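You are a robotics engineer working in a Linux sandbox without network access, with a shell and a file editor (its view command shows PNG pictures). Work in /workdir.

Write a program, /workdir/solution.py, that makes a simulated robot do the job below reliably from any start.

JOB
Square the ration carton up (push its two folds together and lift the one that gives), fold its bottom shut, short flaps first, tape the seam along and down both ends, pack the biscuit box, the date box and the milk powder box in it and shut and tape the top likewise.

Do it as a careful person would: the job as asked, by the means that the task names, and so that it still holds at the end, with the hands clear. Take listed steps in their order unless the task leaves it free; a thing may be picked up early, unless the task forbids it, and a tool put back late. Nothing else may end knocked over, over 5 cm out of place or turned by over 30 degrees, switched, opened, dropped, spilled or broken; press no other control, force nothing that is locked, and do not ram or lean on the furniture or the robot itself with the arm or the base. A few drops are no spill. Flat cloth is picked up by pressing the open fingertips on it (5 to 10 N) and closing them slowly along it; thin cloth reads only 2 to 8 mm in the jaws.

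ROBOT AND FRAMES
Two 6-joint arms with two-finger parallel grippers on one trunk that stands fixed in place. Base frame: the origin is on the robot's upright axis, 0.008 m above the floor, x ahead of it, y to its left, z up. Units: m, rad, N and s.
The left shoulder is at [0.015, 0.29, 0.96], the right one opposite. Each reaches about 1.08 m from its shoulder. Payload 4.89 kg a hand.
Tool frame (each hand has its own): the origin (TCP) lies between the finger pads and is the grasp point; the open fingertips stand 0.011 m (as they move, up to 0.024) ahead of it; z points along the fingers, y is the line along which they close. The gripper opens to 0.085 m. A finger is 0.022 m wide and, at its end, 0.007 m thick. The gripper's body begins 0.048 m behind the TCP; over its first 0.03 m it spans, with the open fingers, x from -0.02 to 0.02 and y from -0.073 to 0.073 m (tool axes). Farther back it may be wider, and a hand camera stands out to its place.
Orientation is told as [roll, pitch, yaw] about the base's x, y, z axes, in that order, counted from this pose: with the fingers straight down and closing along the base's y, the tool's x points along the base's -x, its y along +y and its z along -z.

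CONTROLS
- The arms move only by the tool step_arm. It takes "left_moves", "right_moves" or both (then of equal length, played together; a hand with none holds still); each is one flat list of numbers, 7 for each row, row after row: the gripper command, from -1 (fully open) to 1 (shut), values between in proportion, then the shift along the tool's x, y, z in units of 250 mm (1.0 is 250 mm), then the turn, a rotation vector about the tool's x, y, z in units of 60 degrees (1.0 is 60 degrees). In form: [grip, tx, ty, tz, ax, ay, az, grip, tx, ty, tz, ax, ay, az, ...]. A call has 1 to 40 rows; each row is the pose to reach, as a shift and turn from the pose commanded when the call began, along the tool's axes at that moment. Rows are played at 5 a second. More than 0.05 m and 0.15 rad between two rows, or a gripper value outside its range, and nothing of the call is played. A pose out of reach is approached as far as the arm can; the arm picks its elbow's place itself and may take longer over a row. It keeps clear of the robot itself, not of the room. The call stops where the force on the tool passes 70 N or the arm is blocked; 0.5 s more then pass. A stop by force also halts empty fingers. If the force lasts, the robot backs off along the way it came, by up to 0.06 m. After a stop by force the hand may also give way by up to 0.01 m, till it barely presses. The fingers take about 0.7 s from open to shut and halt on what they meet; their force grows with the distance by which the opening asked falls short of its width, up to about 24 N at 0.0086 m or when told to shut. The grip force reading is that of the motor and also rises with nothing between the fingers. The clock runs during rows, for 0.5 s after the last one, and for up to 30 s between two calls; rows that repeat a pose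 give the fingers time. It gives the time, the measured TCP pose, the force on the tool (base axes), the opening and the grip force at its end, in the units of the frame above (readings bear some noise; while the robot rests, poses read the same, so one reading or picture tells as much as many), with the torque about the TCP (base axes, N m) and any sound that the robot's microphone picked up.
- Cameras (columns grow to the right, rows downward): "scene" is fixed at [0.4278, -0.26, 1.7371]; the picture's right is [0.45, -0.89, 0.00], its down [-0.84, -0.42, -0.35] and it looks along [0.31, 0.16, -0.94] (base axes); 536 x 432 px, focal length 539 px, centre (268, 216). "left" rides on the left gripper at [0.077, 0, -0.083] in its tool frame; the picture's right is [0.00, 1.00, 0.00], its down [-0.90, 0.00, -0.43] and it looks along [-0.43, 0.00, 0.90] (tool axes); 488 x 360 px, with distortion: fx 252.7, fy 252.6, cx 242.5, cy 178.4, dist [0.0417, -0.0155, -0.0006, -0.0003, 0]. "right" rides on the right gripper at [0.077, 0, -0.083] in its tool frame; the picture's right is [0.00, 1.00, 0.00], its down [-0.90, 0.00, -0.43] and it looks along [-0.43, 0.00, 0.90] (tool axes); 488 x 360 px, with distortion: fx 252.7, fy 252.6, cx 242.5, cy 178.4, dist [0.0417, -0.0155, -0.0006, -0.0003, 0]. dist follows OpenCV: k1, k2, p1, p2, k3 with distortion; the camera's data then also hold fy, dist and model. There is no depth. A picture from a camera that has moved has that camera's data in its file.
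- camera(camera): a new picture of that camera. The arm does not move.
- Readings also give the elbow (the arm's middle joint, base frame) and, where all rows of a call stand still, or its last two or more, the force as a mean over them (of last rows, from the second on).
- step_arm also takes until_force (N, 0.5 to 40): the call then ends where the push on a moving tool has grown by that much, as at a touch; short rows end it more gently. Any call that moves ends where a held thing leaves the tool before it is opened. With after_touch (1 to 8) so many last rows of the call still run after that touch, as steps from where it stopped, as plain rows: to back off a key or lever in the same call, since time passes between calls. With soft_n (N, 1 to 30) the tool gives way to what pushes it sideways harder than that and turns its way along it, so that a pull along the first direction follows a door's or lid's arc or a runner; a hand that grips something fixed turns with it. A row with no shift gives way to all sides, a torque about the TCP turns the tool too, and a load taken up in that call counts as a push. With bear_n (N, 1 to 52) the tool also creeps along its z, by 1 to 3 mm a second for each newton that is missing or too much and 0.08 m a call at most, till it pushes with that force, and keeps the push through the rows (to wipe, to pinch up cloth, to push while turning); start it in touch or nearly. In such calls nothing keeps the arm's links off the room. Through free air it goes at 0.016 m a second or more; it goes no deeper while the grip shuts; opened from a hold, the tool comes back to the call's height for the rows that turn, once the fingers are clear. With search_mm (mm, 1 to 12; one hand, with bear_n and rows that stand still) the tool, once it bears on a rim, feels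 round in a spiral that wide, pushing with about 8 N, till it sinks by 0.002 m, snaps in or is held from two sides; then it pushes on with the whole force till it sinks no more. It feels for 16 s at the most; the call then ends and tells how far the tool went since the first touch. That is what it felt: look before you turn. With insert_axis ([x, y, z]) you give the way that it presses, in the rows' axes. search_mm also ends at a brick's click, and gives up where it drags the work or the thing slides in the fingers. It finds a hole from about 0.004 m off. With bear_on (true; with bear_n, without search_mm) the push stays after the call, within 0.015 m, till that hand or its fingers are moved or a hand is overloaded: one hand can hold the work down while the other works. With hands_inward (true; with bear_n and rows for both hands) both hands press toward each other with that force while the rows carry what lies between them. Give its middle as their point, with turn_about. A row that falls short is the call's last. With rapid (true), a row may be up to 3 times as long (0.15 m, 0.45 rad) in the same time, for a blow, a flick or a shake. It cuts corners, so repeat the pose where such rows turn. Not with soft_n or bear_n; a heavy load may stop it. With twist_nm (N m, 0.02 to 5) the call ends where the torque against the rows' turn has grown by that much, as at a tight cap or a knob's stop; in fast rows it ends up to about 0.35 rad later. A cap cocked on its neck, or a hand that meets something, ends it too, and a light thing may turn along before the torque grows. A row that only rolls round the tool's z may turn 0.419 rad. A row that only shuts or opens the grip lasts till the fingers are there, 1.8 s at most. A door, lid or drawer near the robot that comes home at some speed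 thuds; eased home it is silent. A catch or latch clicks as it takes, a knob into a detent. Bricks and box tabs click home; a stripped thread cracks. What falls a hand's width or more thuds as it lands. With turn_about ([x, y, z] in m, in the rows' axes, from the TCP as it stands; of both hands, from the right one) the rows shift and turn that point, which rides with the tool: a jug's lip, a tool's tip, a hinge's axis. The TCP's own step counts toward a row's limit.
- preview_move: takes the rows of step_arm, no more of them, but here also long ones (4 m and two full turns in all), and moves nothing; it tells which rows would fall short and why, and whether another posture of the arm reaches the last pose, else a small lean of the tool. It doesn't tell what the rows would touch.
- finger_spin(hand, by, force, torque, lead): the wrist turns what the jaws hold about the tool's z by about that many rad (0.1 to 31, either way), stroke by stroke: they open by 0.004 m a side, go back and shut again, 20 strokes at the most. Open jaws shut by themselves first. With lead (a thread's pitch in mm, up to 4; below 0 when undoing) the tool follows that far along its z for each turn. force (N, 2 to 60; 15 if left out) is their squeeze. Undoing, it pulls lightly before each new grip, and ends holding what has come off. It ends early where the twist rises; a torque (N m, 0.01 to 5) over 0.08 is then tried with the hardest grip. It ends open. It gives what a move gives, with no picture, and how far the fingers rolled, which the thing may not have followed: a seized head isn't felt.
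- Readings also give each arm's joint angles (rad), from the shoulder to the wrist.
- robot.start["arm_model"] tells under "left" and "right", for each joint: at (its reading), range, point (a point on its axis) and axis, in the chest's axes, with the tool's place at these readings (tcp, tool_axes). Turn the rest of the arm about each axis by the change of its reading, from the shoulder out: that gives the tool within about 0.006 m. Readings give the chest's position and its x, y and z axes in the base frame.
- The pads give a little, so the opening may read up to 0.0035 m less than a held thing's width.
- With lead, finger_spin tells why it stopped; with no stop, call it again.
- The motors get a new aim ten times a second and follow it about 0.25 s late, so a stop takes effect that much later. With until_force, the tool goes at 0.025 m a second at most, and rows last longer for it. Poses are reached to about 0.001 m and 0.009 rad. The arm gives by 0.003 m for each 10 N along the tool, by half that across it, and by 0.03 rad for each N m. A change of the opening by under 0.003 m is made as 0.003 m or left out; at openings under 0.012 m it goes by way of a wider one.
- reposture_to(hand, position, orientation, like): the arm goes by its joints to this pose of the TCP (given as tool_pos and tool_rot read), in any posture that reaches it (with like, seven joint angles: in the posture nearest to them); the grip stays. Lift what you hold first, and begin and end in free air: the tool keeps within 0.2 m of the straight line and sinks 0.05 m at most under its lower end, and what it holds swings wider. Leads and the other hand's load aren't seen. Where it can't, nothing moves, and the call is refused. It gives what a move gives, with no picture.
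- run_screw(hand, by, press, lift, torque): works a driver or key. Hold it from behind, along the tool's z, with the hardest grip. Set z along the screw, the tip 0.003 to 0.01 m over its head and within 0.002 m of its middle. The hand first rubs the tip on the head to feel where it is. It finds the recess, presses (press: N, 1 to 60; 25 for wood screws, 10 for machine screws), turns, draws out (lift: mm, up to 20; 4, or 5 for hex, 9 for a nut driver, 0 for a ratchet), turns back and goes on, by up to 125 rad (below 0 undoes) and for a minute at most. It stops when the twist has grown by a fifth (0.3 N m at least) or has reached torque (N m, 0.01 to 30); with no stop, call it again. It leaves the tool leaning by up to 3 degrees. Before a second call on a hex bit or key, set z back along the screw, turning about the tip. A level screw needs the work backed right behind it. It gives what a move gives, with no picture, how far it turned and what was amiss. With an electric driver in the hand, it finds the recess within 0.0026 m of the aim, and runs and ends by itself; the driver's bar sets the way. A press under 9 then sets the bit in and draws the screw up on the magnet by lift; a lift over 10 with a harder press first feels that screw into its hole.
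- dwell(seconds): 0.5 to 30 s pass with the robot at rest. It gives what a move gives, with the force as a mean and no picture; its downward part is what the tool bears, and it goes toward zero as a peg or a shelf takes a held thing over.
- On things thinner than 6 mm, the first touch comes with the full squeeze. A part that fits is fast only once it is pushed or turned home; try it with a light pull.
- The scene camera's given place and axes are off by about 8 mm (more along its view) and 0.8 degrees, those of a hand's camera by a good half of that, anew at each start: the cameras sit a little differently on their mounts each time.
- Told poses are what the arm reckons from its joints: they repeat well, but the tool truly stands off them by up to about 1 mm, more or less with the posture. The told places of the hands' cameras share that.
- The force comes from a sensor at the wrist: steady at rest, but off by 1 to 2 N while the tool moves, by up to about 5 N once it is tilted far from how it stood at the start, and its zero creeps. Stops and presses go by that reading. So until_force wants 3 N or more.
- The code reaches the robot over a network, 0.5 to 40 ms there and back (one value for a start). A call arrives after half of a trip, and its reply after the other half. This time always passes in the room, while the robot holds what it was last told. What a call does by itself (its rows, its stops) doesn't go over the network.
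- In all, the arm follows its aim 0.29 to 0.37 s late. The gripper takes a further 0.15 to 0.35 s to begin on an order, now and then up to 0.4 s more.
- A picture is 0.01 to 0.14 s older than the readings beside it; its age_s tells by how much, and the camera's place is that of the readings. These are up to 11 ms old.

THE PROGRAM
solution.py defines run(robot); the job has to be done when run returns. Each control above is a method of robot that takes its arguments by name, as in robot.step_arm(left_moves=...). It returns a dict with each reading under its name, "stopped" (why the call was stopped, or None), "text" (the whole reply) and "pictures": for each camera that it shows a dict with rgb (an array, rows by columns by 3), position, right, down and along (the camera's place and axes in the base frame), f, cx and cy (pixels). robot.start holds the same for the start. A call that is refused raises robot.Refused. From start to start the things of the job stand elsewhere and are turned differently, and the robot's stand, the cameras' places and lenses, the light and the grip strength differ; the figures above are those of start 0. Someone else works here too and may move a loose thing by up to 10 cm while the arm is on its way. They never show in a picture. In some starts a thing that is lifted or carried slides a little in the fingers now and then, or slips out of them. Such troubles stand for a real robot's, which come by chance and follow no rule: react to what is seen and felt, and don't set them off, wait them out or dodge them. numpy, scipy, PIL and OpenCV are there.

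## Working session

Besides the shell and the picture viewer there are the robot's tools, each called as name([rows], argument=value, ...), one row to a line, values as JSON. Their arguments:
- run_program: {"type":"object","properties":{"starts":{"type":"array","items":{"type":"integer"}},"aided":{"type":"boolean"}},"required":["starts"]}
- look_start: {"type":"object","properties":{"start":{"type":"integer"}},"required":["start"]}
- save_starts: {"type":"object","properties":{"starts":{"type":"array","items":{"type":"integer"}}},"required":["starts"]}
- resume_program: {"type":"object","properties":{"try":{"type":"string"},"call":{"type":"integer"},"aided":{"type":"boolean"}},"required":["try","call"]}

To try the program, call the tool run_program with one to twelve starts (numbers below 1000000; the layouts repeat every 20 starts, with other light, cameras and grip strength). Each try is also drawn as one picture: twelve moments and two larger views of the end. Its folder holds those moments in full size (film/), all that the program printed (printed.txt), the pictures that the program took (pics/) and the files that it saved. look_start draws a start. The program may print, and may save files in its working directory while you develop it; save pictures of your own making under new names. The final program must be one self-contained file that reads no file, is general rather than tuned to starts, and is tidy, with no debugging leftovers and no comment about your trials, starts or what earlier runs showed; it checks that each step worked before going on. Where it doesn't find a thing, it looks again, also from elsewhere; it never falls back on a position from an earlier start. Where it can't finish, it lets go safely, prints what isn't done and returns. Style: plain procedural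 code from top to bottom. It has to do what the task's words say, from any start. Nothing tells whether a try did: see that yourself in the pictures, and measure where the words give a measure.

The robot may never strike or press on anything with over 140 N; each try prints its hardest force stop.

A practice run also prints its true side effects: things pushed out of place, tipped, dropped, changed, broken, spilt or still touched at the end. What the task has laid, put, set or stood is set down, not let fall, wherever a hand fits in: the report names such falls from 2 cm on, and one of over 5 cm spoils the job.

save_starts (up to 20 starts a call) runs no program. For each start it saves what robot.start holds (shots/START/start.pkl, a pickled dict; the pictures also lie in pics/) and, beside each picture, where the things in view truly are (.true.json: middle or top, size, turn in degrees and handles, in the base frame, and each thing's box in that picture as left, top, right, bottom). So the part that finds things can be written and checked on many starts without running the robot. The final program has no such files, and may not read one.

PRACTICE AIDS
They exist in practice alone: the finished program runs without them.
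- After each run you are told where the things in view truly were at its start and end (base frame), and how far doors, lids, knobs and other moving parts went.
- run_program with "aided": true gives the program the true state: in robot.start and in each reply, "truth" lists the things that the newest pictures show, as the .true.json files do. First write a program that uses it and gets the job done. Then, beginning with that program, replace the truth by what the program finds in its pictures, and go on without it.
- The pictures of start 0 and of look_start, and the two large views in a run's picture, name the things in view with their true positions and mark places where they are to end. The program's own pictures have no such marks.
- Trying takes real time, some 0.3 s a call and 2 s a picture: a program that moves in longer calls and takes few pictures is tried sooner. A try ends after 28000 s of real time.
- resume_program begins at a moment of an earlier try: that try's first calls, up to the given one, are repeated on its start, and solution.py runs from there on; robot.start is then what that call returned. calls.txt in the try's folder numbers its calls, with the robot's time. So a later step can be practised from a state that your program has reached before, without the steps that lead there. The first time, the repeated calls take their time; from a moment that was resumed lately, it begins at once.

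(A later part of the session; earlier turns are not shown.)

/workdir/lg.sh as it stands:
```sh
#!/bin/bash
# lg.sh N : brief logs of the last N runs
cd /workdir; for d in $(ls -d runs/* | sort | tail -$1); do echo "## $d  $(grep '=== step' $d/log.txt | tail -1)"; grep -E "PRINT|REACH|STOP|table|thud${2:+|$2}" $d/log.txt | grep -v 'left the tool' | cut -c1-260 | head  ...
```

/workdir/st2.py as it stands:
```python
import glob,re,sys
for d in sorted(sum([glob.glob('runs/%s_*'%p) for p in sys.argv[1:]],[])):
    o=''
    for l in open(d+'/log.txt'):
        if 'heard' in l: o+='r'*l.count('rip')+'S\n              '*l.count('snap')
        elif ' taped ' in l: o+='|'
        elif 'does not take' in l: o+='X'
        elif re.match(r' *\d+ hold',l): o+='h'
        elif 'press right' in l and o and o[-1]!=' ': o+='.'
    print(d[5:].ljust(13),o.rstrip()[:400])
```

run_program(starts=[78,47,49,50,52,54,55,56,57,40])

```text
start 78: the program ran to its end; ended at 1775 s after 875 calls; force stops 0; side effects: none; picture: runs/066_start78/film.png
truly, at the start (base frame, m): ration carton middle [0.474, -0.043, 0.748], turned -90.0 degrees; biscuit box middle [0.426, 0.159, 0.764], turned -143.0 degrees; ration carton inside top [0.43, -0.043, 0.834], turned -90.0 degrees; date box middle [0.552, 0.279, 0.762], turned -138.0 degrees; milk powder box middle [0.695, 0.204, 0.766], turned 22.0 degrees; ration carton back top flap middle [0.569, -0.213, 0.757], turned to 0.0 degrees (shut 90.0, open 0.0); leaflet middle [0.869, -0.126, 0.879], turned -90.0 degrees; ration carton back wall middle [0.475, -0.213, 0.757], turned to 178.0 degrees (shut 90.0, open 0.0); red tape gun middle [0.505, -0.484, 0.775], turned 10.0 degrees; ration carton front top flap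 middle [0.568, -0.043, 0.748], turned to 0.0 degrees (shut 90.0, open 0.0); ration carton left top flap middle [0.564, -0.008, 0.755], turned to 0.0 degrees (shut 90.0, open 0.0); ration carton back bottom flap middle [0.381, -0.213, 0.757], turned to 0.0 degrees (shut 90.0, open 0.0); ration carton left wall middle [0.474, -0.008, 0.755], turned to 2.0 degrees (shut 90.0, open 0.0)
truly, at the end (base frame, m): ration carton middle [0.515, -0.067, 0.882], turned -17.0 degrees; biscuit box middle [0.385, 0.239, 0.764], turned -143.0 degrees; ration carton inside top [0.541, 0.016, 0.927], turned -17.0 degrees; date box middle [0.552, 0.279, 0.762], turned -138.0 degrees; milk powder box middle [0.773, 0.2, 0.766], turned 24.0 degrees; red tape gun middle [0.535, -0.514, 0.775], turned 10.0 degrees
truly, parts that move: ration carton back top flap turns from 90 (shut) to 0 (open) degrees: 0 at the start, 0 to 3.2 on the way, 2.2 at the end; ration carton back wall turns from 90 (shut) to 0 (open) degrees: 178 at the start, 45 to 178 on the way, 90.1 at the end; ration carton front top flap turns from 90 (shut) to 0 (open) degrees: 0 at the start, -1.1 to 0.4 on the way, 0.2 at the end; ration carton left top flap turns from 90 (shut) to 0 (open) degrees: 0 at the start, 0 to 0 on the way, 0 at the end; ration carton back bottom flap turns from 90 (shut) to 0 (open) degrees: 0 at the start, 0 to 90.3 on the way, 90.1 at the end; ration carton left wall turns from 90 (shut) to 0 (open) degrees: 2 at the start, 2 to 135 on the way, 89.9 at the end; ration carton right top flap turns from 90 (shut) to 0 (open) degrees: -0 at the start, -0 to -0 on the way, -0 at the end; ration carton right wall turns from 90 (shut) to 0 (open) degrees: 2 at the start, 2 to 135 on the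 way, 89.9 at the end
Trying again, since the fingers missed the milk powder box
Trying again, since the tape does not take
Trying again, since the tape gun slipped out of the fingers
Trying again, since the tape gun slipped out of the fingers
Trying again, since the tape does not take
Trying again, since the tape gun slipped out of the fingers
Trying again, since the tape does not take
Trying again, since the tape gun slipped out of the fingers
Stopped, since the tape does not take. Not done: taping the bottom, laying the tape gun down, tipping the carton on its end, standing it upright, bringing it within reach, packing the biscuit box, packing the date box, packing the milk powder box, shutting the top, taping the top, putting the tape gun back.

start 47: the program ran to its end; ended at 1499 s after 680 calls; force stops 0; side effects: none; picture: runs/066_start47/film.png
truly, at the start (base frame, m): ration carton middle [0.471, -0.069, 0.746], turned -83.0 degrees; biscuit box middle [0.526, 0.202, 0.762], turned -42.0 degrees; ration carton inside top [0.427, -0.074, 0.833], turned -83.0 degrees; date box middle [0.803, 0.128, 0.76], turned -159.0 degrees; milk powder box middle [0.684, 0.091, 0.764], turned -87.0 degrees; ration carton back top flap middle [0.585, -0.226, 0.756], turned to 0.0 degrees (shut 90.0, open 0.0); leaflet middle [0.814, -0.226, 0.877], turned -112.0 degrees; ration carton back wall middle [0.492, -0.237, 0.756], turned to 178.0 degrees (shut 90.0, open 0.0); ration carton front top flap middle [0.564, -0.057, 0.746], turned to 0.0 degrees (shut 90.0, open 0.0); ration carton left top flap middle [0.556, -0.023, 0.753], turned to 0.0 degrees (shut 90.0, open 0.0); ration carton back bottom flap middle [0.399, -0.249, 0.756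], turned to 0.0 degrees (shut 90.0, open 0.0); ration carton left wall middle [0.466, -0.034, 0.753], turned to 2.0 degrees (shut 90.0, open 0.0); red tape gun middle [0.487, -0.475, 0.773], turned -8.0 degrees; ration carton front bottom flap middle [0.378, -0.08, 0.746], turned to 0.0 degrees (shut 90.0, open 0.0); ration carton left bottom flap middle [0.377, -0.045, 0.753], turned to 0.0 degrees (shut 90.0, open 0.0)
truly, at the end (base frame, m): ration carton middle [0.501, -0.065, 0.797], turned 162.0 degrees; milk powder box middle [0.527, 0.007, 0.768], turned -108.0 degrees; red tape gun middle [0.466, -0.506, 0.773], turned -8.0 degrees
truly, parts that move: ration carton back top flap turns from 90 (shut) to 0 (open) degrees: 0 at the start, -0.3 to 90.3 on the way, 90.2 at the end; ration carton back wall turns from 90 (shut) to 0 (open) degrees: 178 at the start, 46.6 to 178 on the way, 89.1 at the end; ration carton front top flap turns from 90 (shut) to 0 (open) degrees: 0 at the start, -0.8 to 90.3 on the way, 90.2 at the end; ration carton left top flap turns from 90 (shut) to 0 (open) degrees: 0 at the start, 0 to 92 on the way, 90 at the end; ration carton back bottom flap turns from 90 (shut) to 0 (open) degrees: 0 at the start, 0 to 90.3 on the way, 90 at the end; ration carton left wall turns from 90 (shut) to 0 (open) degrees: 2 at the start, 2 to 133.4 on the way, 90.9 at the end; ration carton front bottom flap turns from 90 (shut) to 0 (open) degrees: 0 at the start, 0 to 90.3 on the way, 90 at the end; ration carton left bottom flap turns from 90 (shut) to 0 (open) degrees: 0 at the start, -0.3 to 93.3 on the way, 89.7 at the end
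The carton is packed and taped.

start 49: the program ran to its end; ended at 765 s after 282 calls; force stops 0; side effects: ration gun is still touched; picture: runs/066_start49/film.png
truly, at the start (base frame, m): ration carton middle [0.619, -0.134, 0.735], turned -102.0 degrees; biscuit box middle [0.488, 0.112, 0.752], turned 99.0 degrees; ration carton inside top [0.575, -0.124, 0.822], turned -102.0 degrees; date box middle [0.608, 0.091, 0.75], turned 45.0 degrees; milk powder box middle [0.774, 0.101, 0.754], turned 170.0 degrees; ration carton back wall middle [0.582, -0.3, 0.745], turned to 178.0 degrees (shut 90.0, open 0.0); ration carton back bottom flap middle [0.491, -0.28, 0.745], turned to 0.0 degrees (shut 90.0, open 0.0); ration carton back top flap middle [0.674, -0.32, 0.745], turned to 0.0 degrees (shut 90.0, open 0.0); ration carton front bottom flap middle [0.527, -0.114, 0.735], turned to 0.0 degrees (shut 90.0, open 0.0); ration carton left wall middle [0.626, -0.1, 0.742], turned to 2.0 degrees (shut 90.0, open 0.0); ration carton left bottom flap middle [0.538, -0.08, 0.742], turned to 0.0 degrees (shut 90.0, open 0.0); ration carton front top flap middle [0.71, -0.154, 0.735], turned to 0.0 degrees (shut 90.0, open 0.0); ration carton left top flap middle [0.714, -0.119, 0.742], turned to 0.0 degrees (shut 90.0, open 0.0)
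truly, at the end (base frame, m): ration carton middle [0.531, -0.05, 0.87], turned -19.0 degrees; biscuit box middle [0.768, 0.312, 0.752], turned 99.0 degrees; ration carton inside top [0.558, 0.033, 0.915], turned -19.0 degrees; date box middle [0.568, 0.251, 0.75], turned 45.0 degrees; milk powder box middle [0.814, 0.162, 0.754], turned 171.0 degrees; red tape gun middle [0.799, -0.634, 0.83], turned 14.0 degrees
truly, parts that move: ration carton back wall turns from 90 (shut) to 0 (open) degrees: 178 at the start, 46.3 to 178 on the way, 91.1 at the end; ration carton back bottom flap turns from 90 (shut) to 0 (open) degrees: 0 at the start, 0 to 90.3 on the way, 52.5 at the end; ration carton back top flap turns from 90 (shut) to 0 (open) degrees: 0 at the start, -0.2 to 2.5 on the way, 2 at the end; ration carton front bottom flap turns from 90 (shut) to 0 (open) degrees: 0 at the start, 0 to 90.3 on the way, 52.5 at the end; ration carton left wall turns from 90 (shut) to 0 (open) degrees: 2 at the start, 2 to 133.7 on the way, 88.9 at the end; ration carton left bottom flap turns from 90 (shut) to 0 (open) degrees: 0 at the start, -1.2 to 93 on the way, 88.2 at the end; ration carton front top flap turns from 90 (shut) to 0 (open) degrees: 0 at the start, -1.8 to 0.6 on the way, -0.5 at the end; ration carton left top flap turns from 90 (shut) to 0 (open) degrees: 0 at the start, 0 to 0 on the way, -0 at the end
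Trying again, since the tape gun slipped out of the fingers
Trying again, since the tape gun slipped out of the fingers
Trying again, since no clear way for the right hand
Trying again, since no clear way for the right hand
Trying again, since no clear way for the right hand
Trying again, since no clear way for the right hand
Trying again, since no clear way for the right hand
Stopped, since no clear way for the right hand. Not done: taping the bottom, laying the tape gun down, tipping the carton on its end, standing it upright, bringing it within reach, packing the biscuit box, packing the date box, packing the milk powder box, shutting the top, taping the top, putting the tape gun back.

start 50: the program ran to its end; ended at 1404 s after 644 calls; force stops 0; side effects: none; picture: runs/066_start50/film.png
truly, at the start (base frame, m): ration carton middle [0.547, -0.201, 0.745], turned -77.0 degrees; biscuit box middle [0.662, 0.039, 0.761], turned 70.0 degrees; ration carton inside top [0.504, -0.211, 0.831], turned -77.0 degrees; date box middle [0.682, 0.218, 0.759], turned 1.0 degrees; milk powder box middle [0.469, 0.075, 0.763], turned 15.0 degrees; ration carton back top flap middle [0.677, -0.346, 0.755], turned to 0.0 degrees (shut 90.0, open 0.0); ration carton back wall middle [0.585, -0.366, 0.755], turned to 178.0 degrees (shut 90.0, open 0.0); ration carton back bottom flap middle [0.494, -0.387, 0.755], turned to 0.0 degrees (shut 90.0, open 0.0); ration carton front top flap middle [0.639, -0.18, 0.745], turned to 0.0 degrees (shut 90.0, open 0.0); red tape gun middle [0.762, -0.578, 0.772], turned 39.0 degrees; ration carton left top flap middle [0.627, -0.147, 0.752], turned to 0.0 degrees (shut 90.0, open 0.0); ration carton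 left wall middle [0.54, -0.167, 0.752], turned to 2.0 degrees (shut 90.0, open 0.0); ration carton front bottom flap middle [0.456, -0.222, 0.745], turned to 0.0 degrees (shut 90.0, open 0.0); ration carton left bottom flap middle [0.452, -0.187, 0.752], turned to 0.0 degrees (shut 90.0, open 0.0); leaflet middle [0.93, -0.122, 0.876], turned -87.0 degrees
truly, at the end (base frame, m): ration carton middle [0.52, -0.043, 0.795], turned 162.0 degrees; biscuit box middle [0.617, 0.009, 0.768], turned -101.0 degrees; milk powder box middle [0.541, 0.03, 0.766], turned -108.0 degrees
truly, parts that move: ration carton back top flap turns from 90 (shut) to 0 (open) degrees: 0 at the start, 0 to 90.3 on the way, 90.2 at the end; ration carton back wall turns from 90 (shut) to 0 (open) degrees: 178 at the start, 46.6 to 178 on the way, 89.7 at the end; ration carton back bottom flap turns from 90 (shut) to 0 (open) degrees: 0 at the start, 0 to 90.3 on the way, 90 at the end; ration carton front top flap turns from 90 (shut) to 0 (open) degrees: 0 at the start, -1.1 to 90.3 on the way, 90.2 at the end; ration carton left top flap turns from 90 (shut) to 0 (open) degrees: 0 at the start, 0 to 91.7 on the way, 90 at the end; ration carton left wall turns from 90 (shut) to 0 (open) degrees: 2 at the start, 2 to 133.4 on the way, 90.3 at the end; ration carton front bottom flap turns from 90 (shut) to 0 (open) degrees: 0 at the start, 0 to 90.3 on the way, 90 at the end; ration carton left bottom flap turns from 90 (shut) to 0 (open) degrees: 0 at the start, -0.2 to 92.8 on the way, 89.7 at the end
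The carton is packed and taped.

start 52: the program ran to its end; ended at 1487 s after 672 calls; force stops 0; side effects: none; picture: runs/066_start52/film.png
truly, at the start (base frame, m): ration carton middle [0.534, -0.144, 0.736], turned -76.0 degrees; biscuit box middle [0.344, 0.083, 0.752], turned -77.0 degrees; ration carton inside top [0.491, -0.154, 0.822], turned -76.0 degrees; date box middle [0.46, 0.134, 0.75], turned 62.0 degrees; milk powder box middle [0.627, 0.077, 0.754], turned -85.0 degrees; ration carton back wall middle [0.574, -0.309, 0.746], turned to 178.0 degrees (shut 90.0, open 0.0); ration carton back top flap middle [0.665, -0.287, 0.746], turned to 0.0 degrees (shut 90.0, open 0.0); ration carton back bottom flap middle [0.483, -0.331, 0.746], turned to 0.0 degrees (shut 90.0, open 0.0); ration carton front top flap middle [0.625, -0.122, 0.736], turned to 0.0 degrees (shut 90.0, open 0.0); ration carton front bottom flap middle [0.443, -0.166, 0.736], turned to 0.0 degrees (shut 90.0, open 0.0); ration carton left wall middle [0.526, -0.11, 0.743], turned to 2.0 degrees (shut 90.0, open 0.0); ration carton left top flap middle [0.613, -0.088, 0.743], turned to 0.0 degrees (shut 90.0, open 0.0); ration carton left bottom flap middle [0.438, -0.131, 0.743], turned to 0.0 degrees (shut 90.0, open 0.0); leaflet middle [0.847, -0.153, 0.867], turned -73.0 degrees; red tape gun middle [0.594, -0.681, 0.763], turned 23.0 degrees
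truly, at the end (base frame, m): ration carton middle [0.491, -0.059, 0.786], turned 150.0 degrees; milk powder box middle [0.53, 0.008, 0.757], turned -121.0 degrees
truly, parts that move: ration carton back wall turns from 90 (shut) to 0 (open) degrees: 178 at the start, 46 to 178 on the way, 90.9 at the end; ration carton back top flap turns from 90 (shut) to 0 (open) degrees: 0 at the start, 0 to 90.3 on the way, 90.2 at the end; ration carton back bottom flap turns from 90 (shut) to 0 (open) degrees: 0 at the start, 0 to 90.3 on the way, 90 at the end; ration carton front top flap turns from 90 (shut) to 0 (open) degrees: 0 at the start, -1.6 to 90.3 on the way, 90.2 at the end; ration carton front bottom flap turns from 90 (shut) to 0 (open) degrees: 0 at the start, 0 to 90.3 on the way, 90 at the end; ration carton left wall turns from 90 (shut) to 0 (open) degrees: 2 at the start, 2 to 134 on the way, 89.1 at the end; ration carton left top flap turns from 90 (shut) to 0 (open) degrees: 0 at the start, 0 to 91.5 on the way, 90 at the end; ration carton left bottom flap turns from 90 (shut) to 0 (open) degrees: 0 at the start, -0.1 to 92.7 on the way, 89.7 at the end
Trying again, since the fingers met something on their way
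The carton is packed and taped.

start 54: the program ran to its end; ended at 1474 s after 698 calls; force stops 0; side effects: none; picture: runs/066_start54/film.png
truly, at the start (base frame, m): ration carton middle [0.514, -0.212, 0.737], turned -95.0 degrees; biscuit box middle [0.333, -0.128, 0.753], turned -91.0 degrees; ration carton inside top [0.469, -0.208, 0.823], turned -95.0 degrees; date box middle [0.556, 0.065, 0.751], turned 98.0 degrees; milk powder box middle [0.646, 0.112, 0.755], turned -75.0 degrees; ration carton back wall middle [0.498, -0.381, 0.747], turned to 178.0 degrees (shut 90.0, open 0.0); ration carton back bottom flap middle [0.405, -0.373, 0.747], turned to 0.0 degrees (shut 90.0, open 0.0); ration carton back top flap middle [0.592, -0.39, 0.747], turned to 0.0 degrees (shut 90.0, open 0.0); red tape gun middle [0.519, -0.589, 0.764], turned 7.0 degrees; ration carton left top flap middle [0.606, -0.185, 0.744], turned to 0.0 degrees (shut 90.0, open 0.0); ration carton front bottom flap middle [0.42, -0.204, 0.737], turned to 0.0 degrees (shut 90.0, open 0.0); ration carton front top flap middle [0.607, -0.221, 0.737], turned to 0.0 degrees (shut 90.0, open 0.0); ration carton left wall middle [0.517, -0.177, 0.744], turned to 2.0 degrees (shut 90.0, open 0.0); ration carton left bottom flap middle [0.427, -0.169, 0.744], turned to 0.0 degrees (shut 90.0, open 0.0); leaflet middle [0.838, -0.321, 0.868], turned -98.0 degrees
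truly, at the end (base frame, m): ration carton middle [0.499, -0.071, 0.787], turned 161.0 degrees; biscuit box middle [0.601, -0.022, 0.76], turned -104.0 degrees; milk powder box middle [0.525, 0.003, 0.758], turned -109.0 degrees
truly, parts that move: ration carton back wall turns from 90 (shut) to 0 (open) degrees: 178 at the start, 46.4 to 178 on the way, 89.1 at the end; ration carton back bottom flap turns from 90 (shut) to 0 (open) degrees: 0 at the start, 0 to 90.3 on the way, 90 at the end; ration carton back top flap turns from 90 (shut) to 0 (open) degrees: 0 at the start, 0 to 90.3 on the way, 90.2 at the end; ration carton left top flap turns from 90 (shut) to 0 (open) degrees: 0 at the start, -0.6 to 92 on the way, 90 at the end; ration carton front bottom flap turns from 90 (shut) to 0 (open) degrees: 0 at the start, 0 to 90.3 on the way, 90 at the end; ration carton front top flap turns from 90 (shut) to 0 (open) degrees: 0 at the start, -1.4 to 90.3 on the way, 90.2 at the end; ration carton left wall turns from 90 (shut) to 0 (open) degrees: 2 at the start, 2 to 133.6 on the way, 90.9 at the end; ration carton left bottom flap turns from 90 (shut) to 0 (open) degrees: 0 at the start, -0.2 to 92.9 on the way, 89.7 at the end
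The carton is packed and taped.

start 55: the program ran to its end; ended at 1825 s after 1137 calls; force stops 0; side effects: none; picture: runs/066_start55/film.png
truly, at the start (base frame, m): ration carton middle [0.506, -0.181, 0.745], turned -88.0 degrees; biscuit box middle [0.526, 0.068, 0.761], turned 23.0 degrees; ration carton inside top [0.461, -0.182, 0.832], turned -88.0 degrees; date box middle [0.464, 0.219, 0.759], turned -50.0 degrees; milk powder box middle [0.666, 0.105, 0.763], turned 178.0 degrees; ration carton back wall middle [0.512, -0.351, 0.755], turned to 178.0 degrees (shut 90.0, open 0.0); ration carton back top flap middle [0.605, -0.347, 0.755], turned to 0.0 degrees (shut 90.0, open 0.0); ration carton right wall middle [0.513, -0.386, 0.748], turned to 2.0 degrees (shut 90.0, open 0.0); ration carton right top flap middle [0.603, -0.382, 0.748], turned to -0.0 degrees (shut 90.0, open 0.0); ration carton back bottom flap middle [0.418, -0.354, 0.755], turned to 0.0 degrees (shut 90.0, open 0.0); ration carton right bottom flap middle [0.423, -0.389, 0.748], turned to -0.0 degrees (shut 90.0, open 0.0); ration carton front top flap middle [0.599, -0.177, 0.745], turned to 0.0 degrees (shut 90.0, open 0.0); ration carton left wall middle [0.504, -0.146, 0.752], turned to 2.0 degrees (shut 90.0, open 0.0); ration carton left top flap middle [0.594, -0.142, 0.752], turned to 0.0 degrees (shut 90.0, open 0.0); ration carton front bottom flap middle [0.412, -0.184, 0.745], turned to 0.0 degrees (shut 90.0, open 0.0); ration carton left bottom flap middle [0.414, -0.149, 0.752], turned to 0.0 degrees (shut 90.0, open 0.0)
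truly, at the end (base frame, m): ration carton middle [0.482, -0.076, 0.88], turned -24.0 degrees; ration carton inside top [0.517, 0.003, 0.925], turned -24.0 degrees; milk powder box middle [0.766, 0.165, 0.763], turned 148.0 degrees
truly, parts that move: ration carton back wall turns from 90 (shut) to 0 (open) degrees: 178 at the start, 45.8 to 178 on the way, 91 at the end; ration carton back top flap turns from 90 (shut) to 0 (open) degrees: 0 at the start, -0.1 to 2.8 on the way, 2.1 at the end; ration carton right wall turns from 90 (shut) to 0 (open) degrees: 2 at the start, 2 to 134.2 on the way, 89 at the end; ration carton right top flap turns from 90 (shut) to 0 (open) degrees: -0 at the start, -0 to -0 on the way, -0 at the end; ration carton back bottom flap turns from 90 (shut) to 0 (open) degrees: 0 at the start, 0 to 90.3 on the way, 90 at the end; ration carton right bottom flap turns from 90 (shut) to 0 (open) degrees: -0 at the start, -3 to 93 on the way, 89.7 at the end; ration carton front top flap turns from 90 (shut) to 0 (open) degrees: 0 at the start, -1.8 to 0.8 on the way, 0 at the end; ration carton left wall turns from 90 (shut) to 0 (open) degrees: 2 at the start, 2 to 134.2 on the way, 89 at the end
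Trying again, since the tape gun slipped out of the fingers
Trying again, since a hand did not find the surface that it was to press on
Trying again, since the tape does not take
Trying again, since stopped in row 11 (left hand): the arm was blocked (hand on something outside); the commanded pose is now the measured one
Trying again, since the tape does not take
Trying again, since the tape does not take
Trying again, since the tape does not take
Stopped, since stopped in row 11 (left hand): the arm was blocked; the commanded pose is now the measured one. Not done: taping the bottom, laying the tape gun down, tipping the carton on its end, standing it upright, bringing it within reach, packing the biscuit box, packing the date box, packing the milk powder box, shutting the top, taping the top, putting the tape gun back.

start 56: the program ran to its end; ended at 1650 s after 734 calls; force stops 0; side effects: none; picture: runs/066_start56/film.png
truly, at the start (base frame, m): ration carton middle [0.419, -0.167, 0.748], turned -85.0 degrees; biscuit box middle [0.298, 0.154, 0.764], turned -78.0 degrees; ration carton inside top [0.375, -0.171, 0.834], turned -85.0 degrees; date box middle [0.413, 0.021, 0.762], turned 152.0 degrees; milk powder box middle [0.532, 0.141, 0.766], turned -12.0 degrees; ration carton back top flap middle [0.529, -0.327, 0.757], turned to 0.0 degrees (shut 90.0, open 0.0); ration carton back wall middle [0.435, -0.336, 0.757], turned to 178.0 degrees (shut 90.0, open 0.0); leaflet middle [0.819, -0.214, 0.879], turned -85.0 degrees; ration carton front top flap middle [0.512, -0.158, 0.748], turned to 0.0 degrees (shut 90.0, open 0.0); ration carton left top flap middle [0.505, -0.124, 0.755], turned to 0.0 degrees (shut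 90.0, open 0.0); ration carton back bottom flap middle [0.342, -0.345, 0.757], turned to 0.0 degrees (shut 90.0, open 0.0); ration carton left wall middle [0.416, -0.132, 0.755], turned to 2.0 degrees (shut 90.0, open 0.0); red tape gun middle [0.49, -0.603, 0.775], turned 15.0 degrees; ration carton front bottom flap middle [0.326, -0.176, 0.748], turned to 0.0 degrees (shut 90.0, open 0.0)
truly, at the end (base frame, m): ration carton middle [0.473, -0.08, 0.798], turned 152.0 degrees; milk powder box middle [0.509, -0.009, 0.769], turned -118.0 degrees; red tape gun middle [0.496, -0.601, 0.775], turned 17.0 degrees
truly, parts that move: ration carton back top flap turns from 90 (shut) to 0 (open) degrees: 0 at the start, 0 to 90.3 on the way, 90.2 at the end; ration carton back wall turns from 90 (shut) to 0 (open) degrees: 178 at the start, 46.6 to 178 on the way, 90.2 at the end; ration carton front top flap turns from 90 (shut) to 0 (open) degrees: 0 at the start, -0.5 to 90.3 on the way, 90.2 at the end; ration carton left top flap turns from 90 (shut) to 0 (open) degrees: 0 at the start, 0 to 91.6 on the way, 89.9 at the end; ration carton back bottom flap turns from 90 (shut) to 0 (open) degrees: 0 at the start, 0 to 90.3 on the way, 90 at the end; ration carton left wall turns from 90 (shut) to 0 (open) degrees: 2 at the start, 2 to 133.4 on the way, 89.8 at the end; ration carton front bottom flap turns from 90 (shut) to 0 (open) degrees: 0 at the start, 0 to 90.3 on the way, 90 at the end; ration carton left bottom flap turns from 90 (shut) to 0 (open) degrees: 0 at the start, -0.6 to 92.3 on the way, 89.7 at the end
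Trying again, since the tape gun slipped out of the fingers
Trying again, since the tape gun slipped out of the fingers
Trying again, since the tape gun slipped out of the fingers
Trying again, since the biscuit box seems to have been moved
The carton is packed and taped.

start 57: the program ran to its end; ended at 1720 s after 942 calls; force stops 0; side effects: none; picture: runs/066_start57/film.png
truly, at the start (base frame, m): ration carton middle [0.458, -0.173, 0.744], turned -100.0 degrees; biscuit box middle [0.374, 0.062, 0.76], turned -117.0 degrees; ration carton inside top [0.414, -0.165, 0.831], turned -100.0 degrees; date box middle [0.492, 0.021, 0.758], turned 146.0 degrees; milk powder box middle [0.568, 0.163, 0.762], turned -175.0 degrees; ration carton back top flap middle [0.521, -0.357, 0.754], turned to 0.0 degrees (shut 90.0, open 0.0); ration carton back wall middle [0.428, -0.34, 0.754], turned to 178.0 degrees (shut 90.0, open 0.0); leaflet middle [0.775, -0.236, 0.875], turned -113.0 degrees; ration carton front top flap middle [0.55, -0.189, 0.744], turned to 0.0 degrees (shut 90.0, open 0.0); ration carton back bottom flap middle [0.336, -0.324, 0.754], turned to 0.0 degrees (shut 90.0, open 0.0); red tape gun middle [0.469, -0.664, 0.771], turned 19.0 degrees; ration carton left top flap middle [0.552, -0.154, 0.751], turned to 0.0 degrees (shut 90.0, open 0.0); ration carton left wall middle [0.464, -0.138, 0.751], turned to 2.0 degrees (shut 90.0, open 0.0); ration carton left bottom flap middle [0.375, -0.123, 0.751], turned to 0.0 degrees (shut 90.0, open 0.0); ration carton front bottom flap middle [0.365, -0.157, 0.744], turned to 0.0 degrees (shut 90.0, open 0.0)
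truly, at the end (base frame, m): ration carton middle [0.491, -0.069, 0.879], turned -19.0 degrees; biscuit box middle [0.896, 0.203, 0.76], turned -117.0 degrees; ration carton inside top [0.519, 0.013, 0.923], turned -19.0 degrees; date box middle [0.773, 0.12, 0.758], turned 146.0 degrees; milk powder box middle [0.509, 0.243, 0.762], turned -175.0 degrees; red tape gun middle [0.47, -0.662, 0.771], turned 20.0 degrees
truly, parts that move: ration carton back top flap turns from 90 (shut) to 0 (open) degrees: 0 at the start, 0 to 2.8 on the way, 2.8 at the end; ration carton back wall turns from 90 (shut) to 0 (open) degrees: 178 at the start, 46.2 to 178 on the way, 90.4 at the end; ration carton front top flap turns from 90 (shut) to 0 (open) degrees: 0 at the start, -1.6 to 2.8 on the way, 0.5 at the end; ration carton back bottom flap turns from 90 (shut) to 0 (open) degrees: 0 at the start, 0 to 90.3 on the way, 52.2 at the end; ration carton left top flap turns from 90 (shut) to 0 (open) degrees: 0 at the start, 0 to 0 on the way, -0 at the end; ration carton left wall turns from 90 (shut) to 0 (open) degrees: 2 at the start, 2 to 133.8 on the way, 89.6 at the end; ration carton left bottom flap turns from 90 (shut) to 0 (open) degrees: 0 at the start, -0.3 to 93.5 on the way, 87.7 at the end; ration carton front bottom flap turns from 90 (shut) to 0 (open) degrees: 0 at the start, 0 to 90.3 on the way, 52.1 at the end
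Trying again, since the tape does not take
Trying again, since the tape does not take
Trying again, since the tape does not take
Trying again, since the tape does not take
Trying again, since the tape does not take
Trying again, since the tape does not take
Trying again, since the tape does not take
Stopped, since the tape does not take. Not done: taping the bottom, laying the tape gun down, tipping the carton on its end, standing it upright, bringing it within reach, packing the biscuit box, packing the date box, packing the milk powder box, shutting the top, taping the top, putting the tape gun back.

start 40: the program ran to its end; ended at 1572 s after 684 calls; force stops 0; side effects: none; picture: runs/066_start40/film.png
truly, at the start (base frame, m): ration carton middle [0.697, -0.189, 0.75], turned -49.0 degrees; biscuit box middle [0.494, 0.052, 0.766], turned -106.0 degrees; ration carton inside top [0.663, -0.219, 0.836], turned -49.0 degrees; date box middle [0.733, 0.071, 0.764], turned -52.0 degrees; milk powder box middle [0.613, 0.162, 0.768], turned -49.0 degrees; ration carton left bottom flap middle [0.606, -0.222, 0.756], turned to 0.0 degrees (shut 90.0, open 0.0); ration carton front bottom flap middle [0.626, -0.251, 0.75], turned to 0.0 degrees (shut 90.0, open 0.0); ration carton left wall middle [0.673, -0.163, 0.756], turned to 2.0 degrees (shut 90.0, open 0.0); ration carton back bottom flap middle [0.738, -0.379, 0.759], turned to 0.0 degrees (shut 90.0, open 0.0); ration carton back wall middle [0.808, -0.317, 0.759], turned to 178.0 degrees (shut 90.0, open 0.0); ration carton left top flap middle [0.741, -0.104, 0.756], turned to 0.0 degrees (shut 90.0, open 0.0); ration carton front top flap middle [0.767, -0.128, 0.75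], turned to 0.0 degrees (shut 90.0, open 0.0); ration carton back top flap middle [0.879, -0.256, 0.759], turned to 0.0 degrees (shut 90.0, open 0.0)
truly, at the end (base frame, m): ration carton middle [0.498, -0.075, 0.8], turned 161.0 degrees; date box middle [0.448, 0.027, 0.771], turned -115.0 degrees; milk powder box middle [0.524, 0.0, 0.771], turned -109.0 degrees
truly, parts that move: ration carton left bottom flap turns from 90 (shut) to 0 (open) degrees: 0 at the start, -0.4 to 92.3 on the way, 89.7 at the end; ration carton front bottom flap turns from 90 (shut) to 0 (open) degrees: 0 at the start, -0.3 to 90.3 on the way, 90 at the end; ration carton left wall turns from 90 (shut) to 0 (open) degrees: 2 at the start, 2 to 132.5 on the way, 90.3 at the end; ration carton back bottom flap turns from 90 (shut) to 0 (open) degrees: 0 at the start, 0 to 90.3 on the way, 90 at the end; ration carton back wall turns from 90 (shut) to 0 (open) degrees: 178 at the start, 47.5 to 178 on the way, 89.7 at the end; ration carton left top flap turns from 90 (shut) to 0 (open) degrees: 0 at the start, -0.1 to 92.2 on the way, 89.9 at the end; ration carton front top flap turns from 90 (shut) to 0 (open) degrees: 0 at the start, -0.9 to 90.3 on the way, 90.2 at the end; ration carton back top flap turns from 90 (shut) to 0 (open) degrees: 0 at the start, 0 to 90.3 on the way, 90.2 at the end
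The carton is packed and taped.
```

```bash
cd /workdir; ./lg.sh 10 "walls" 9 | grep -v "table\|packed and" | cut -c1-200; python3 st2.py 066
```

```text
## runs/066_start40   664 === step 19 put_gun_back t=1510
 141 walls [ 0.678 -0.009] -77.6 wall 22.8 None 
 165 walls [ 0.681 -0.015] -77.5 wall 85.3 None 
 190 walls [ 0.681 -0.008] -77.3 wall 88.7 None 
## runs/066_start47   623 === step 19 put_gun_back t=1370
 101 walls [ 0.5  -0.06] -93.6 wall 29.3 None 
 123 walls [ 0.499 -0.061] -93.8 wall 79.0 None 
 144 walls [ 0.499 -0.057] -93.7 wall 91.0 None 
 348 REACH ["right hand out of reach, approached as far as the arm can: row 25 (row 25: the arm would meet the robot's body; short by 0.005 m and 0.0 rad)"]
 626 REACH ["right hand out of reach, approached as far as the arm can: row 24 (row 24: the arm would meet the robot's body; short by 0.004 m and 0.0 rad)"]
## runs/066_start49   235 === step 9 tape_seam t=654
 123 walls [ 0.641 -0.109] -92.9 wall 26.1 None 
 145 walls [ 0.639 -0.116] -92.4 wall 83.1 None 
 168 walls [ 0.64  -0.107] -92.1 wall 89.0 None 
 244 PRINT Trying again, since the tape gun slipped out of the fingers [('tape_seam', 1433), ('fetch_gun', 1136), ('pick_gun', 1575), ('pick_gun', 1101), ('nudge', 302), ('move', 297), ('play', 284)] 
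 258    ['heard: thud'] [0.0, 0.5, 1.8]
 258 PRINT Trying again, since the tape gun slipped out of the fingers [('tape_seam', 1433), ('fetch_gun', 1139), ('set_gun_down', 1125), ('go', 385), ('play', 284)] [[-0.6, -0.1, 5.9], [0.0, 0.5, 1.8
 271 PRINT Trying again, since no clear way for the right hand [('tape_seam', 1433), ('fetch_gun', 1139), ('set_gun_down', 1125), ('go', 384), ('require', 231)] [[-1.2, 0.0, 6.8], [-0.1, 0.6, -2.4]]
## runs/066_start50   625 === step 19 put_gun_back t=1344
 117 walls [ 0.595 -0.162] -87.1 wall 24.6 None 
 142 walls [ 0.594 -0.168] -86.5 wall 83.3 None 
 167 walls [ 0.593 -0.161] -86.2 wall 89.8 None 
## runs/066_start52   654 === step 19 put_gun_back t=1424
  81 PRINT Trying again, since the fingers met something on their way [('park_box', 1052), ('pick_box', 1009), ('approach', 306), ('require', 231)] [[-0.5, -0.1, 2.2], [0.1, 0.0, 0.3]]
 140 walls [ 0.55  -0.141] -86.6 wall 25.3 None 
 162 walls [ 0.548 -0.147] -86.1 wall 82.7 None 
 184 walls [ 0.547 -0.139] -86.6 wall 90.0 None 
## runs/066_start54   681 === step 19 put_gun_back t=1408
 119 walls [ 0.529 -0.154] -96.3 wall 26.7 None 
 141 walls [ 0.526 -0.159] -95.3 wall 82.5 None 
 163 walls [ 0.527 -0.15 ] -95.6 wall 88.7 None 
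## runs/066_start55   238 === step 9 tape_seam t=624
 122 walls [ 0.522 -0.106] -88.8 wall 26.0 None 
 145 walls [ 0.52  -0.111] -88.1 wall 82.3 None 
 170 walls [ 0.519 -0.101] -88.2 wall 89.3 None 
 248    ['heard: thud'] [-1.6, 2.7, -0.7]
 248 PRINT Trying again, since the tape gun slipped out of the fingers [('tape_seam', 1438), ('go', 385), ('play', 284)] [[-2.2, 0.5, 7.6], [-1.6, 2.7, -0.7]]
 414 PRINT Trying again, since a hand did not find the surface that it was to press on [('tape_seam', 1455), ('lay_tape', 1623), ('lay_tape', 1422), ('roll_gun', 1413), ('press', 1578), ('press', 327)
 657 PRINT Trying again, since the tape does not take [('tape_seam', 1455), ('lay_tape', 1623), ('lay_tape', 1425)] [[1.3, -1.3, 19.9], [-0.7, 2.4, -4.5]]
## runs/066_start56   717 === step 19 put_gun_back t=1589
 119 walls [ 0.534 -0.107] -85.2 wall 25.4 None 
 141 walls [ 0.533 -0.115] -84.7 wall 83.1 None 
 163 walls [ 0.533 -0.111] -85.0 wall 90.3 None 
 242 PRINT Trying again, since the tape gun slipped out of the fingers [('tape_seam', 1433), ('fetch_gun', 1136), ('pick_gun', 1575), ('pick_gun', 1101), ('nudge', 302), ('move', 297), ('play', 284)] 
 254    ['heard: thud'] [-2.4, 1.1, 1.8]
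 254 PRINT Trying again, since the tape gun slipped out of the fingers [('tape_seam', 1438), ('go', 385), ('play', 284)] [[0.5, 1.3, 5.0], [-2.4, 1.1, 1.8]]
 268    ['heard: thud'] [-2.9, 0.2, 1.4]
## runs/066_start57   237 === step 9 tape_seam t=638
 123 walls [ 0.513 -0.021] -101.3 wall 29.4 None 
 146 walls [ 0.511 -0.019] -97.6 wall 78.6 None 
 167 walls [ 0.516 -0.009] -98.4 wall 89.0 None 
 315 PRINT Trying again, since the tape does not take [('tape_seam', 1441), ('lay_tape', 1623), ('lay_tape', 1425)] [[-0.5, -2.8, 23.2], [-0.5, -0.5, -4.1]]
 405 PRINT Trying again, since the tape does not take [('tape_seam', 1441), ('lay_tape', 1623), ('lay_tape', 1425)] [[-2.0, -1.3, 22.9], [-1.1, -0.5, -3.4]]
 492 PRINT Trying again, since the tape does not take [('tape_seam', 1441), ('lay_tape', 1623), ('lay_tape', 1425)] [[-3.1, -0.9, 23.6], [-1.5, 0.5, -3.3]]
 583 PRINT Trying again, since the tape does not take [('tape_seam', 1441), ('lay_tape', 1623), ('lay_tape', 1425)] [[-2.3, -0.3, 24.2], [-0.6, 0.5, -3.8]]
## runs/066_start78   341 === step 9 tape_seam t=1013
  64 PRINT Trying again, since the fingers missed the milk powder box [('park_box', 1052), ('pick_box', 1016)] [[-0.6, 0.0, 0.2], [0.3, 0.3, -0.4]]
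 123 walls [ 0.492 -0.045] -90.1 wall 19.8 None 
 145 walls [ 0.49  -0.019] -89.3 wall 67.2 None 
 169 walls [ 0.491 -0.03 ] -87.5 wall 96.5 None 
 196 walls [ 0.492 -0.036] -88.0 wall 52.2 None 
 218 walls [ 0.493 -0.032] -87.7 wall 97.2 None 
 245 walls [ 0.492 -0.036] -88.1 wall 50.8 None 
066_start40   hr..r..r.|hr..r..r..r..r..r.|hr..r..r..r..r..r.|hr..hr.r..|S
              hr.r...r.|hr..r..r..r..r..r.|hr..r..r..r..r..r.|hr..hr..r.|S
066_start47   hr.r..r..|hr.r..r..r..r..r..|hr..r..r..r..r..r.|hr..hr.r..|S
              hr.r..r..|hr..r..r..r..r..r.|hr..r..r..r.r..r..|hr..hr.r..|S
066_start49   
066_start50   hr..r..r.|hr..r..r..r..r..r.|hr..r..r..r..r..r.|hr..hr.r..|S
              hr.r..r..|hr..r.r..r..r..r..|hr.r..r..r..r..r..|hr..hr..r.|S
066_start52   hr..r..r.|hr..r..r..r..r..r.|hr..r..r..r..r..r.|rh..hr.r..|S
              hr.r..r..|hr..r..r.r..r..r..|hr.r..r..r..r..r..|hr..hr.r..|S
066_start54   hr..r..r.|hr..r..r..r..r..r.|hr..r..r..r..r..r.|rh..hr.r..|S
              hr.r..r..|hr..r..r..r..r..r.|hr..r.r..r..r..r..|hr..h...h..hr..r.rS
              |S
066_start55   hr..r..r.|hr..r..r..r..r..r.|hr..r..r..r..r..r.|h..h...hr.r.h....h..r.h..rS
              hr.r..r..|hr.r..r..r..r..r..|hr.r..r..r..r....hrS
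              r.r..r..r....hrS
              r..r..r..r.r...|h..h...h..h....h...h....XS
              hr..r.r..|hr.r..r..r..r..r..|hr.r..r..r......hrS
              r..r..r......hrS
              r.r..r.......XS
              hr.r..r..|hr.r..r..r..r..r..|hr.r.
066_start56   hr.r...r.|hr..r..r..r.r..r..|hr..r..r..r.r..r..|hr..hr..r.|S
              hr.r..r..|hr..r..r..r..r..r.|hr..r.r...r.r..r..|hr..hr..r.|S
066_start57   h.....h......h......Xh.....h......h......Xh.....h......h......Xh.....h......h......Xh.....h......h......Xh.....h......h......Xh.....h......h......Xh.....h......h......X
066_start78   h.....h......h......Xhr.r..r..|hr..r..r..r..r..r.|h........S
              h...........h.r..........S
              Xhr.r..r..|hr..r..r..r..r..r.|h........S
              h...........h............Xhr.r..r..|hr..r..r..r..r..r.|hr..r..r..r..r..r.|rh..h..r.h..h.r...hr...h....XS
```

```bash
cd /workdir && grep -h "table 0" runs/066_start{57,78,55,49}/log.txt; sed -n '/step 7/,$p' runs/066_start57/log.txt | head -34 | cut -c1-130 | grep -v "calls 0"; echo; sed -n '/step 7/,$p' runs/066_start78/log.txt | grep -E "see|hold \(|pick|PRINT|grip \{'right': 0.0\}" | cut -c1-100 | head -60
```

```text
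  28 table 0.7411 [] {'scene': array([-13.2,  -0.6,   0. ]), 'left': array([-3.7,  1.7, -1.1]), 'right': array([-3.8,  0.9, -1.1])}
  28 table 0.7459 [] {'scene': array([10.5, -0.3,  0. ]), 'left': array([-1. , -1.4, -0.3]), 'right': array([0.7, 0.8, 0.2])}
  30 table 0.7422 [] {'scene': array([11.9, 17.7,  0. ]), 'left': array([-3.4, -3.8, -1. ]), 'right': array([1. , 2.6, 0.3])}
  31 table 0.7325 [] {'scene': array([ 14.3, -15.2,   0. ]), 'left': array([0.3, 4.6, 0.1]), 'right': array([ 2.3, -2.6,  0.7])}
 167 === step 7 tip_carton t=462
 169 see carton [ 0.511 -0.01 ]  -98 h0.177 fit 0.78  
 169 see carton [0.518 0.026]  -98 h0.271 fit 0.40  
 176 press left+right 9.4/10 went 10.0 calls 3 [0.527 0.134 0.837] [ 0.485 -0.15   0.836]
 187 see carton [0.503 0.035]  -99 h0.177 fit 0.40  
 187 see carton [ 0.509 -0.01 ]  -99 h0.271 fit 0.73  
 187 === step 8 shut_flaps t=520
 189 see carton [ 0.509 -0.01 ]  -99 h0.271 fit 0.72  
 193 grip {'left': 0.012, 'right': 0.012} [(0.0119, 0.1), (0.0115, 0.0)]
 194 grip {'left': 0.0, 'right': 0.0} [(0.0035, 32.9), (0.0035, 33.7)]
 199 grip {'left': 0.04, 'right': 0.04} [(0.0399, 0.0), (0.0399, 0.1)]
 203 see carton [0.531 0.012]  160 h0.271 fit 0.70  
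 214 grip {'left': 0.012} [(0.0115, 0.1)]
 215 grip {'left': 0.0} [(0.0035, 33.5)]
 221 grip {'left': 0.015} [(0.0147, 0.0)]
 228 press right 10.7/10 went 4.9 calls 5 [ 0.546 -0.035  0.957]
 237 press left 23.4/24 went 6.3 calls 2 [0.481 0.027 0.953]
 237 === step 9 tape_seam t=638
 239 see tape gun [ 0.472 -0.662] heel0 20 h0.058 fit 0.83  tilt None
 239 pick gun (0, 48, 0) heel 0
 242 see tape gun [ 0.471 -0.662] heel0 20 h0.058 fit 0.60  tilt None
 245 grip {'right': 0.0} [(0.0227, 37.3)]
 250 hold (39, 0.004)
 262 press right 6.0/6 went 17.2 calls 11 [ 0.755 -0.072  1.038]
 264 press right 5.8/6 went 0.6 calls 1 [ 0.755 -0.072  1.049]
 267 press right 5.7/6 went 0.6 calls 1 [ 0.755 -0.071  1.07 ]
 270 hold (39, 0.004)
 282 press right 7.2/8 went 20.7 calls 11 [ 0.753 -0.071  1.036]
 285 press right 7.5/8 went 1.0 calls 2 [ 0.752 -0.071  1.045]
 287 press right 7.5/8 went 0.6 calls 1 [ 0.752 -0.071  1.055]

 273 see carton [ 0.493 -0.025]  -88 h0.177 fit 0.71  
 273 see carton [0.49 0.02]  -88 h0.271 fit 0.49  
 289 see carton None  
 289 see carton [ 0.493 -0.028]  -88 h0.271 fit 0.67  
 291 see carton [ 0.493 -0.025]  -88 h0.271 fit 0.67  
 306 see carton [0.53 0.01]  160 h0.271 fit 0.68  
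 343 see tape gun [ 0.507 -0.485] heel0 11 h0.058 fit 0.84  tilt None
 343 pick gun (0, 36, 8) heel 0
 345 see tape gun [ 0.508 -0.485] heel0 10 h0.058 fit 0.70  tilt None
 348 grip {'right': 0.0} [(0.022, 29.9)]
 352 hold (40, 0.0)
 370 hold (40, 0.0)
 392 hold (40, 0.0)
 419 PRINT Trying again, since the tape does not take [('tape_seam', 1441), ('lay_tape', 1623), ('la
 423 PRINT Trying again, since the tape gun slipped out of the fingers [('clear_hands', 981), ('set_
 430 see tape gun [ 0.523 -0.491] heel0 17 h0.058 fit 0.83  tilt None
 430 pick gun (0, 48, 0) heel 0
 432 see tape gun [ 0.525 -0.492] heel0 17 h0.058 fit 0.49  tilt None
 435 grip {'right': 0.0} [(0.022, 30.3)]
 437 PRINT Trying again, since the tape gun slipped out of the fingers [('tape_seam', 1438), ('go', 
 442 see tape gun [ 0.713 -0.446] heel0 95 h0.058 fit 0.84  tilt None
 444 see tape gun [ 0.72  -0.445] heel0 95 h0.058 fit 0.71  tilt None
 444 pick gun (0, 48, 0) heel 0
 446 see tape gun [ 0.72  -0.444] heel0 96 h0.058 fit 0.53  tilt None
 449 grip {'right': 0.0} [(0.022, 30.3)]
 456 hold (51, 0.0)
 477 hold (51, 0.0)
 504 hold (51, 0.0)
 525 hold (51, 0.0)
 543 hold (51, 0.0)
 563 PRINT Trying again, since the tape does not take [('tape_seam', 1452), ('lay_tape', 1623), ('la
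 565 PRINT Trying again, since the tape gun slipped out of the fingers [('clear_hands', 981), ('set_
 570 see tape gun [ 0.613 -0.485] heel0 94 h0.058 fit 0.78  tilt None
 572 see tape gun [ 0.607 -0.486] heel0 95 h0.058 fit 0.73  tilt None
 572 pick gun (0, 48, 0) heel 0
 574 see tape gun [ 0.608 -0.484] heel0 95 h0.058 fit 0.54  tilt None
 577 grip {'right': 0.0} [(0.022, 29.6)]
 582 hold (51, 0.0)
 605 hold (51, 0.0)
 637 hold (51, 0.0)
 661 hold (51, 0.0)
 682 hold (51, 0.0)
 700 PRINT Trying again, since the tape does not take [('tape_seam', 1452), ('lay_tape', 1623), ('la
 702 PRINT Trying again, since the tape gun slipped out of the fingers [('clear_hands', 981), ('set_
 707 see tape gun [ 0.671 -0.496] heel0 134 h0.058 fit 0.70  tilt None
 709 see tape gun [ 0.671 -0.496] heel0 134 h0.058 fit 0.66  tilt None
 709 pick gun (0, 48, 0) heel 0
 711 see tape gun [ 0.672 -0.494] heel0 133 h0.058 fit 0.50  tilt None
 714 grip {'right': 0.0} [(0.0224, 29.7)]
 719 hold (50, 0.0)
 743 hold (50, 0.0)
 772 hold (50, 0.0)
 793 hold (50, 0.0)
 802 hold (50, 0.0)
 811 hold (50, 0.0)
 820 hold (50, 0.0)
 832 hold (50, 0.0)
 847 hold (50, 0.0)
 863 PRINT Stopped, since the tape does not take. Not done: taping the bottom, laying the tape gun d
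```

```bash
cd /workdir && sed -n '/step 9/,$p' runs/066_start55/log.txt | grep -E "see|hold \(|pick|PRINT|STOP|press left" | grep -v "left the tool" | cut -c1-230 | awk '{k=$2 $3 $4} k!=p{print} {p=k}' | head -32; sed -n '/step 9/,$p' runs/066_start49/log.txt | cut -c1-130 | head -26
```

```text
 240 see tape gun [ 0.687 -0.509] heel0 18 h0.058 fit 0.83  tilt None
 240 pick gun (0, 48, 0) heel 0
 243 see tape gun [ 0.687 -0.508] heel0 18 h0.058 fit 0.60  tilt None
 248 PRINT Trying again, since the tape gun slipped out of the fingers [('tape_seam', 1438), ('go', 385), ('play', 284)] [[-2.2, 0.5, 7.6], [-1.6, 2.7, -0.7]]
 253 see tape gun [ 0.643 -0.592] heel0 -6 h0.058 fit 0.84  tilt None
 255 pick gun (0, 48, 0) heel 0
 257 see tape gun [ 0.643 -0.589] heel0 -5 h0.058 fit 0.58  tilt None
 267 press left 24.0/24 went 11.3 calls 4 [0.465 0.02  0.954]
 268 hold (43, 0.004)
 319 press left 24.4/24 went 15.8 calls 4 [0.522 0.077 0.954]
 320 hold (43, 0.004)
 345 hold (43, 0.002)
 400 hold (43, 0.004)
 414 PRINT Trying again, since a hand did not find the surface that it was to press on [('tape_seam', 1455), ('lay_tape', 1623), ('lay_tape', 1422), ('roll_gun', 1413), ('press', 1578), ('press', 327), ('require', 231)] [[9.7, -3.
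 426 see tape gun [ 0.69  -0.511] heel0 19 h0.058 fit 0.83  tilt None
 426 pick gun (0, 48, 0) heel 0
 429 see tape gun [ 0.69 -0.51] heel0 19 h0.058 fit 0.60  tilt None
 439 press left 24.9/24 went 8.6 calls 3 [0.525 0.077 0.954]
 440 hold (42, 0.002)
 496 press left 22.3/24 went 15.0 calls 3 [0.522 0.077 0.955]
 497 hold (42, 0.002)
 581 hold (41, 0.002)
 657 PRINT Trying again, since the tape does not take [('tape_seam', 1455), ('lay_tape', 1623), ('lay_tape', 1425)] [[1.3, -1.3, 19.9], [-0.7, 2.4, -4.5]]
 659 STOP stopped in row 11 (left hand): the arm was blocked (hand on something outside); the commanded pose is now the 
 659 PRINT Trying again, since stopped in row 11 (left hand): the arm was blocked (hand on something outside); the commanded pose is now the measured one [('clear_hands', 981), ('set_gun_down', 1125), ('go', 385), ('play', 279), (
 669 see tape gun [ 0.699 -0.51 ] heel0 17 h0.058 fit 0.83  tilt None
 669 pick gun (0, 48, 0) heel 0
 671 see tape gun [ 0.698 -0.508] heel0 17 h0.058 fit 0.60  tilt None
 680 press left 22.9/24 went 8.4 calls 2 [0.524 0.077 0.955]
 681 hold (43, 0.004)
 738 press left 22.0/24 went 15.0 calls 3 [0.522 0.077 0.955]
 739 hold (43, 0.004)
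 235 === step 9 tape_seam t=654
 238 see tape gun [ 0.809 -0.523] heel0 2 h0.058 fit 0.81  tilt None
 238 pick gun (0, 48, 0) heel 0
 240 see tape gun [ 0.808 -0.522] heel0 2 h0.058 fit 0.57  tilt None
 243 grip {'right': 0.0} [(0.022, 28.0)]
 244 STOP stopped in row 5 (right hand): the held thing left the tool; the commanded pose is now the measured one
 244 PRINT Trying again, since the tape gun slipped out of the fingers [('tape_seam', 1433), ('fetch_gun', 1136), ('pick_gun', 157
 246 grip {'right': 0.012} [(0.012, 0.1)]
 250 see tape gun [ 0.805 -0.59 ] heel90 4 h0.130 fit 0.65  tilt None
 252 see tape gun [ 0.805 -0.59 ] heel90 6 h0.130 fit 0.77  tilt None
 252 pick gun (0, 48, 0) heel 90
 256 grip {'right': 0.0} [(0.058, 27.6)]
 258 STOP stopped in row 8 (right hand): the held thing left the tool; the commanded pose is now the measured one
 258    ['heard: thud'] [0.0, 0.5, 1.8]
 258 PRINT Trying again, since the tape gun slipped out of the fingers [('tape_seam', 1433), ('fetch_gun', 1139), ('set_gun_down',
 260 grip {'right': 0.012} [(0.012, 0.1)]
 264 see tape gun [ 0.799 -0.634] heel180 13 h0.065 fit 0.96  tilt None
 266 see tape gun [ 0.799 -0.635] heel180 13 h0.065 fit 0.94  tilt None
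 266 pick gun (0, 48, 0) heel 180
 270 grip {'right': 0.0} [(0.022, 27.7)]
 271 PRINT Trying again, since no clear way for the right hand [('tape_seam', 1433), ('fetch_gun', 1139), ('set_gun_down', 1125), 
 272 PRINT Trying again, since no clear way for the right hand [('clear_hands', 981), ('set_gun_down', 1125), ('go', 384), ('requi
 273 PRINT Trying again, since no clear way for the right hand [('clear_hands', 981), ('set_gun_down', 1125), ('go', 384), ('requi
 274 PRINT Trying again, since no clear way for the right hand [('clear_hands', 981), ('set_gun_down', 1125), ('go', 384), ('requi
 275 PRINT Trying again, since no clear way for the right hand [('clear_hands', 981), ('set_gun_down', 1125), ('go', 384), ('requi
 276 PRINT Stopped, since no clear way for the right hand. Not done: taping the bottom, laying the tape gun down, tipping the cart
```

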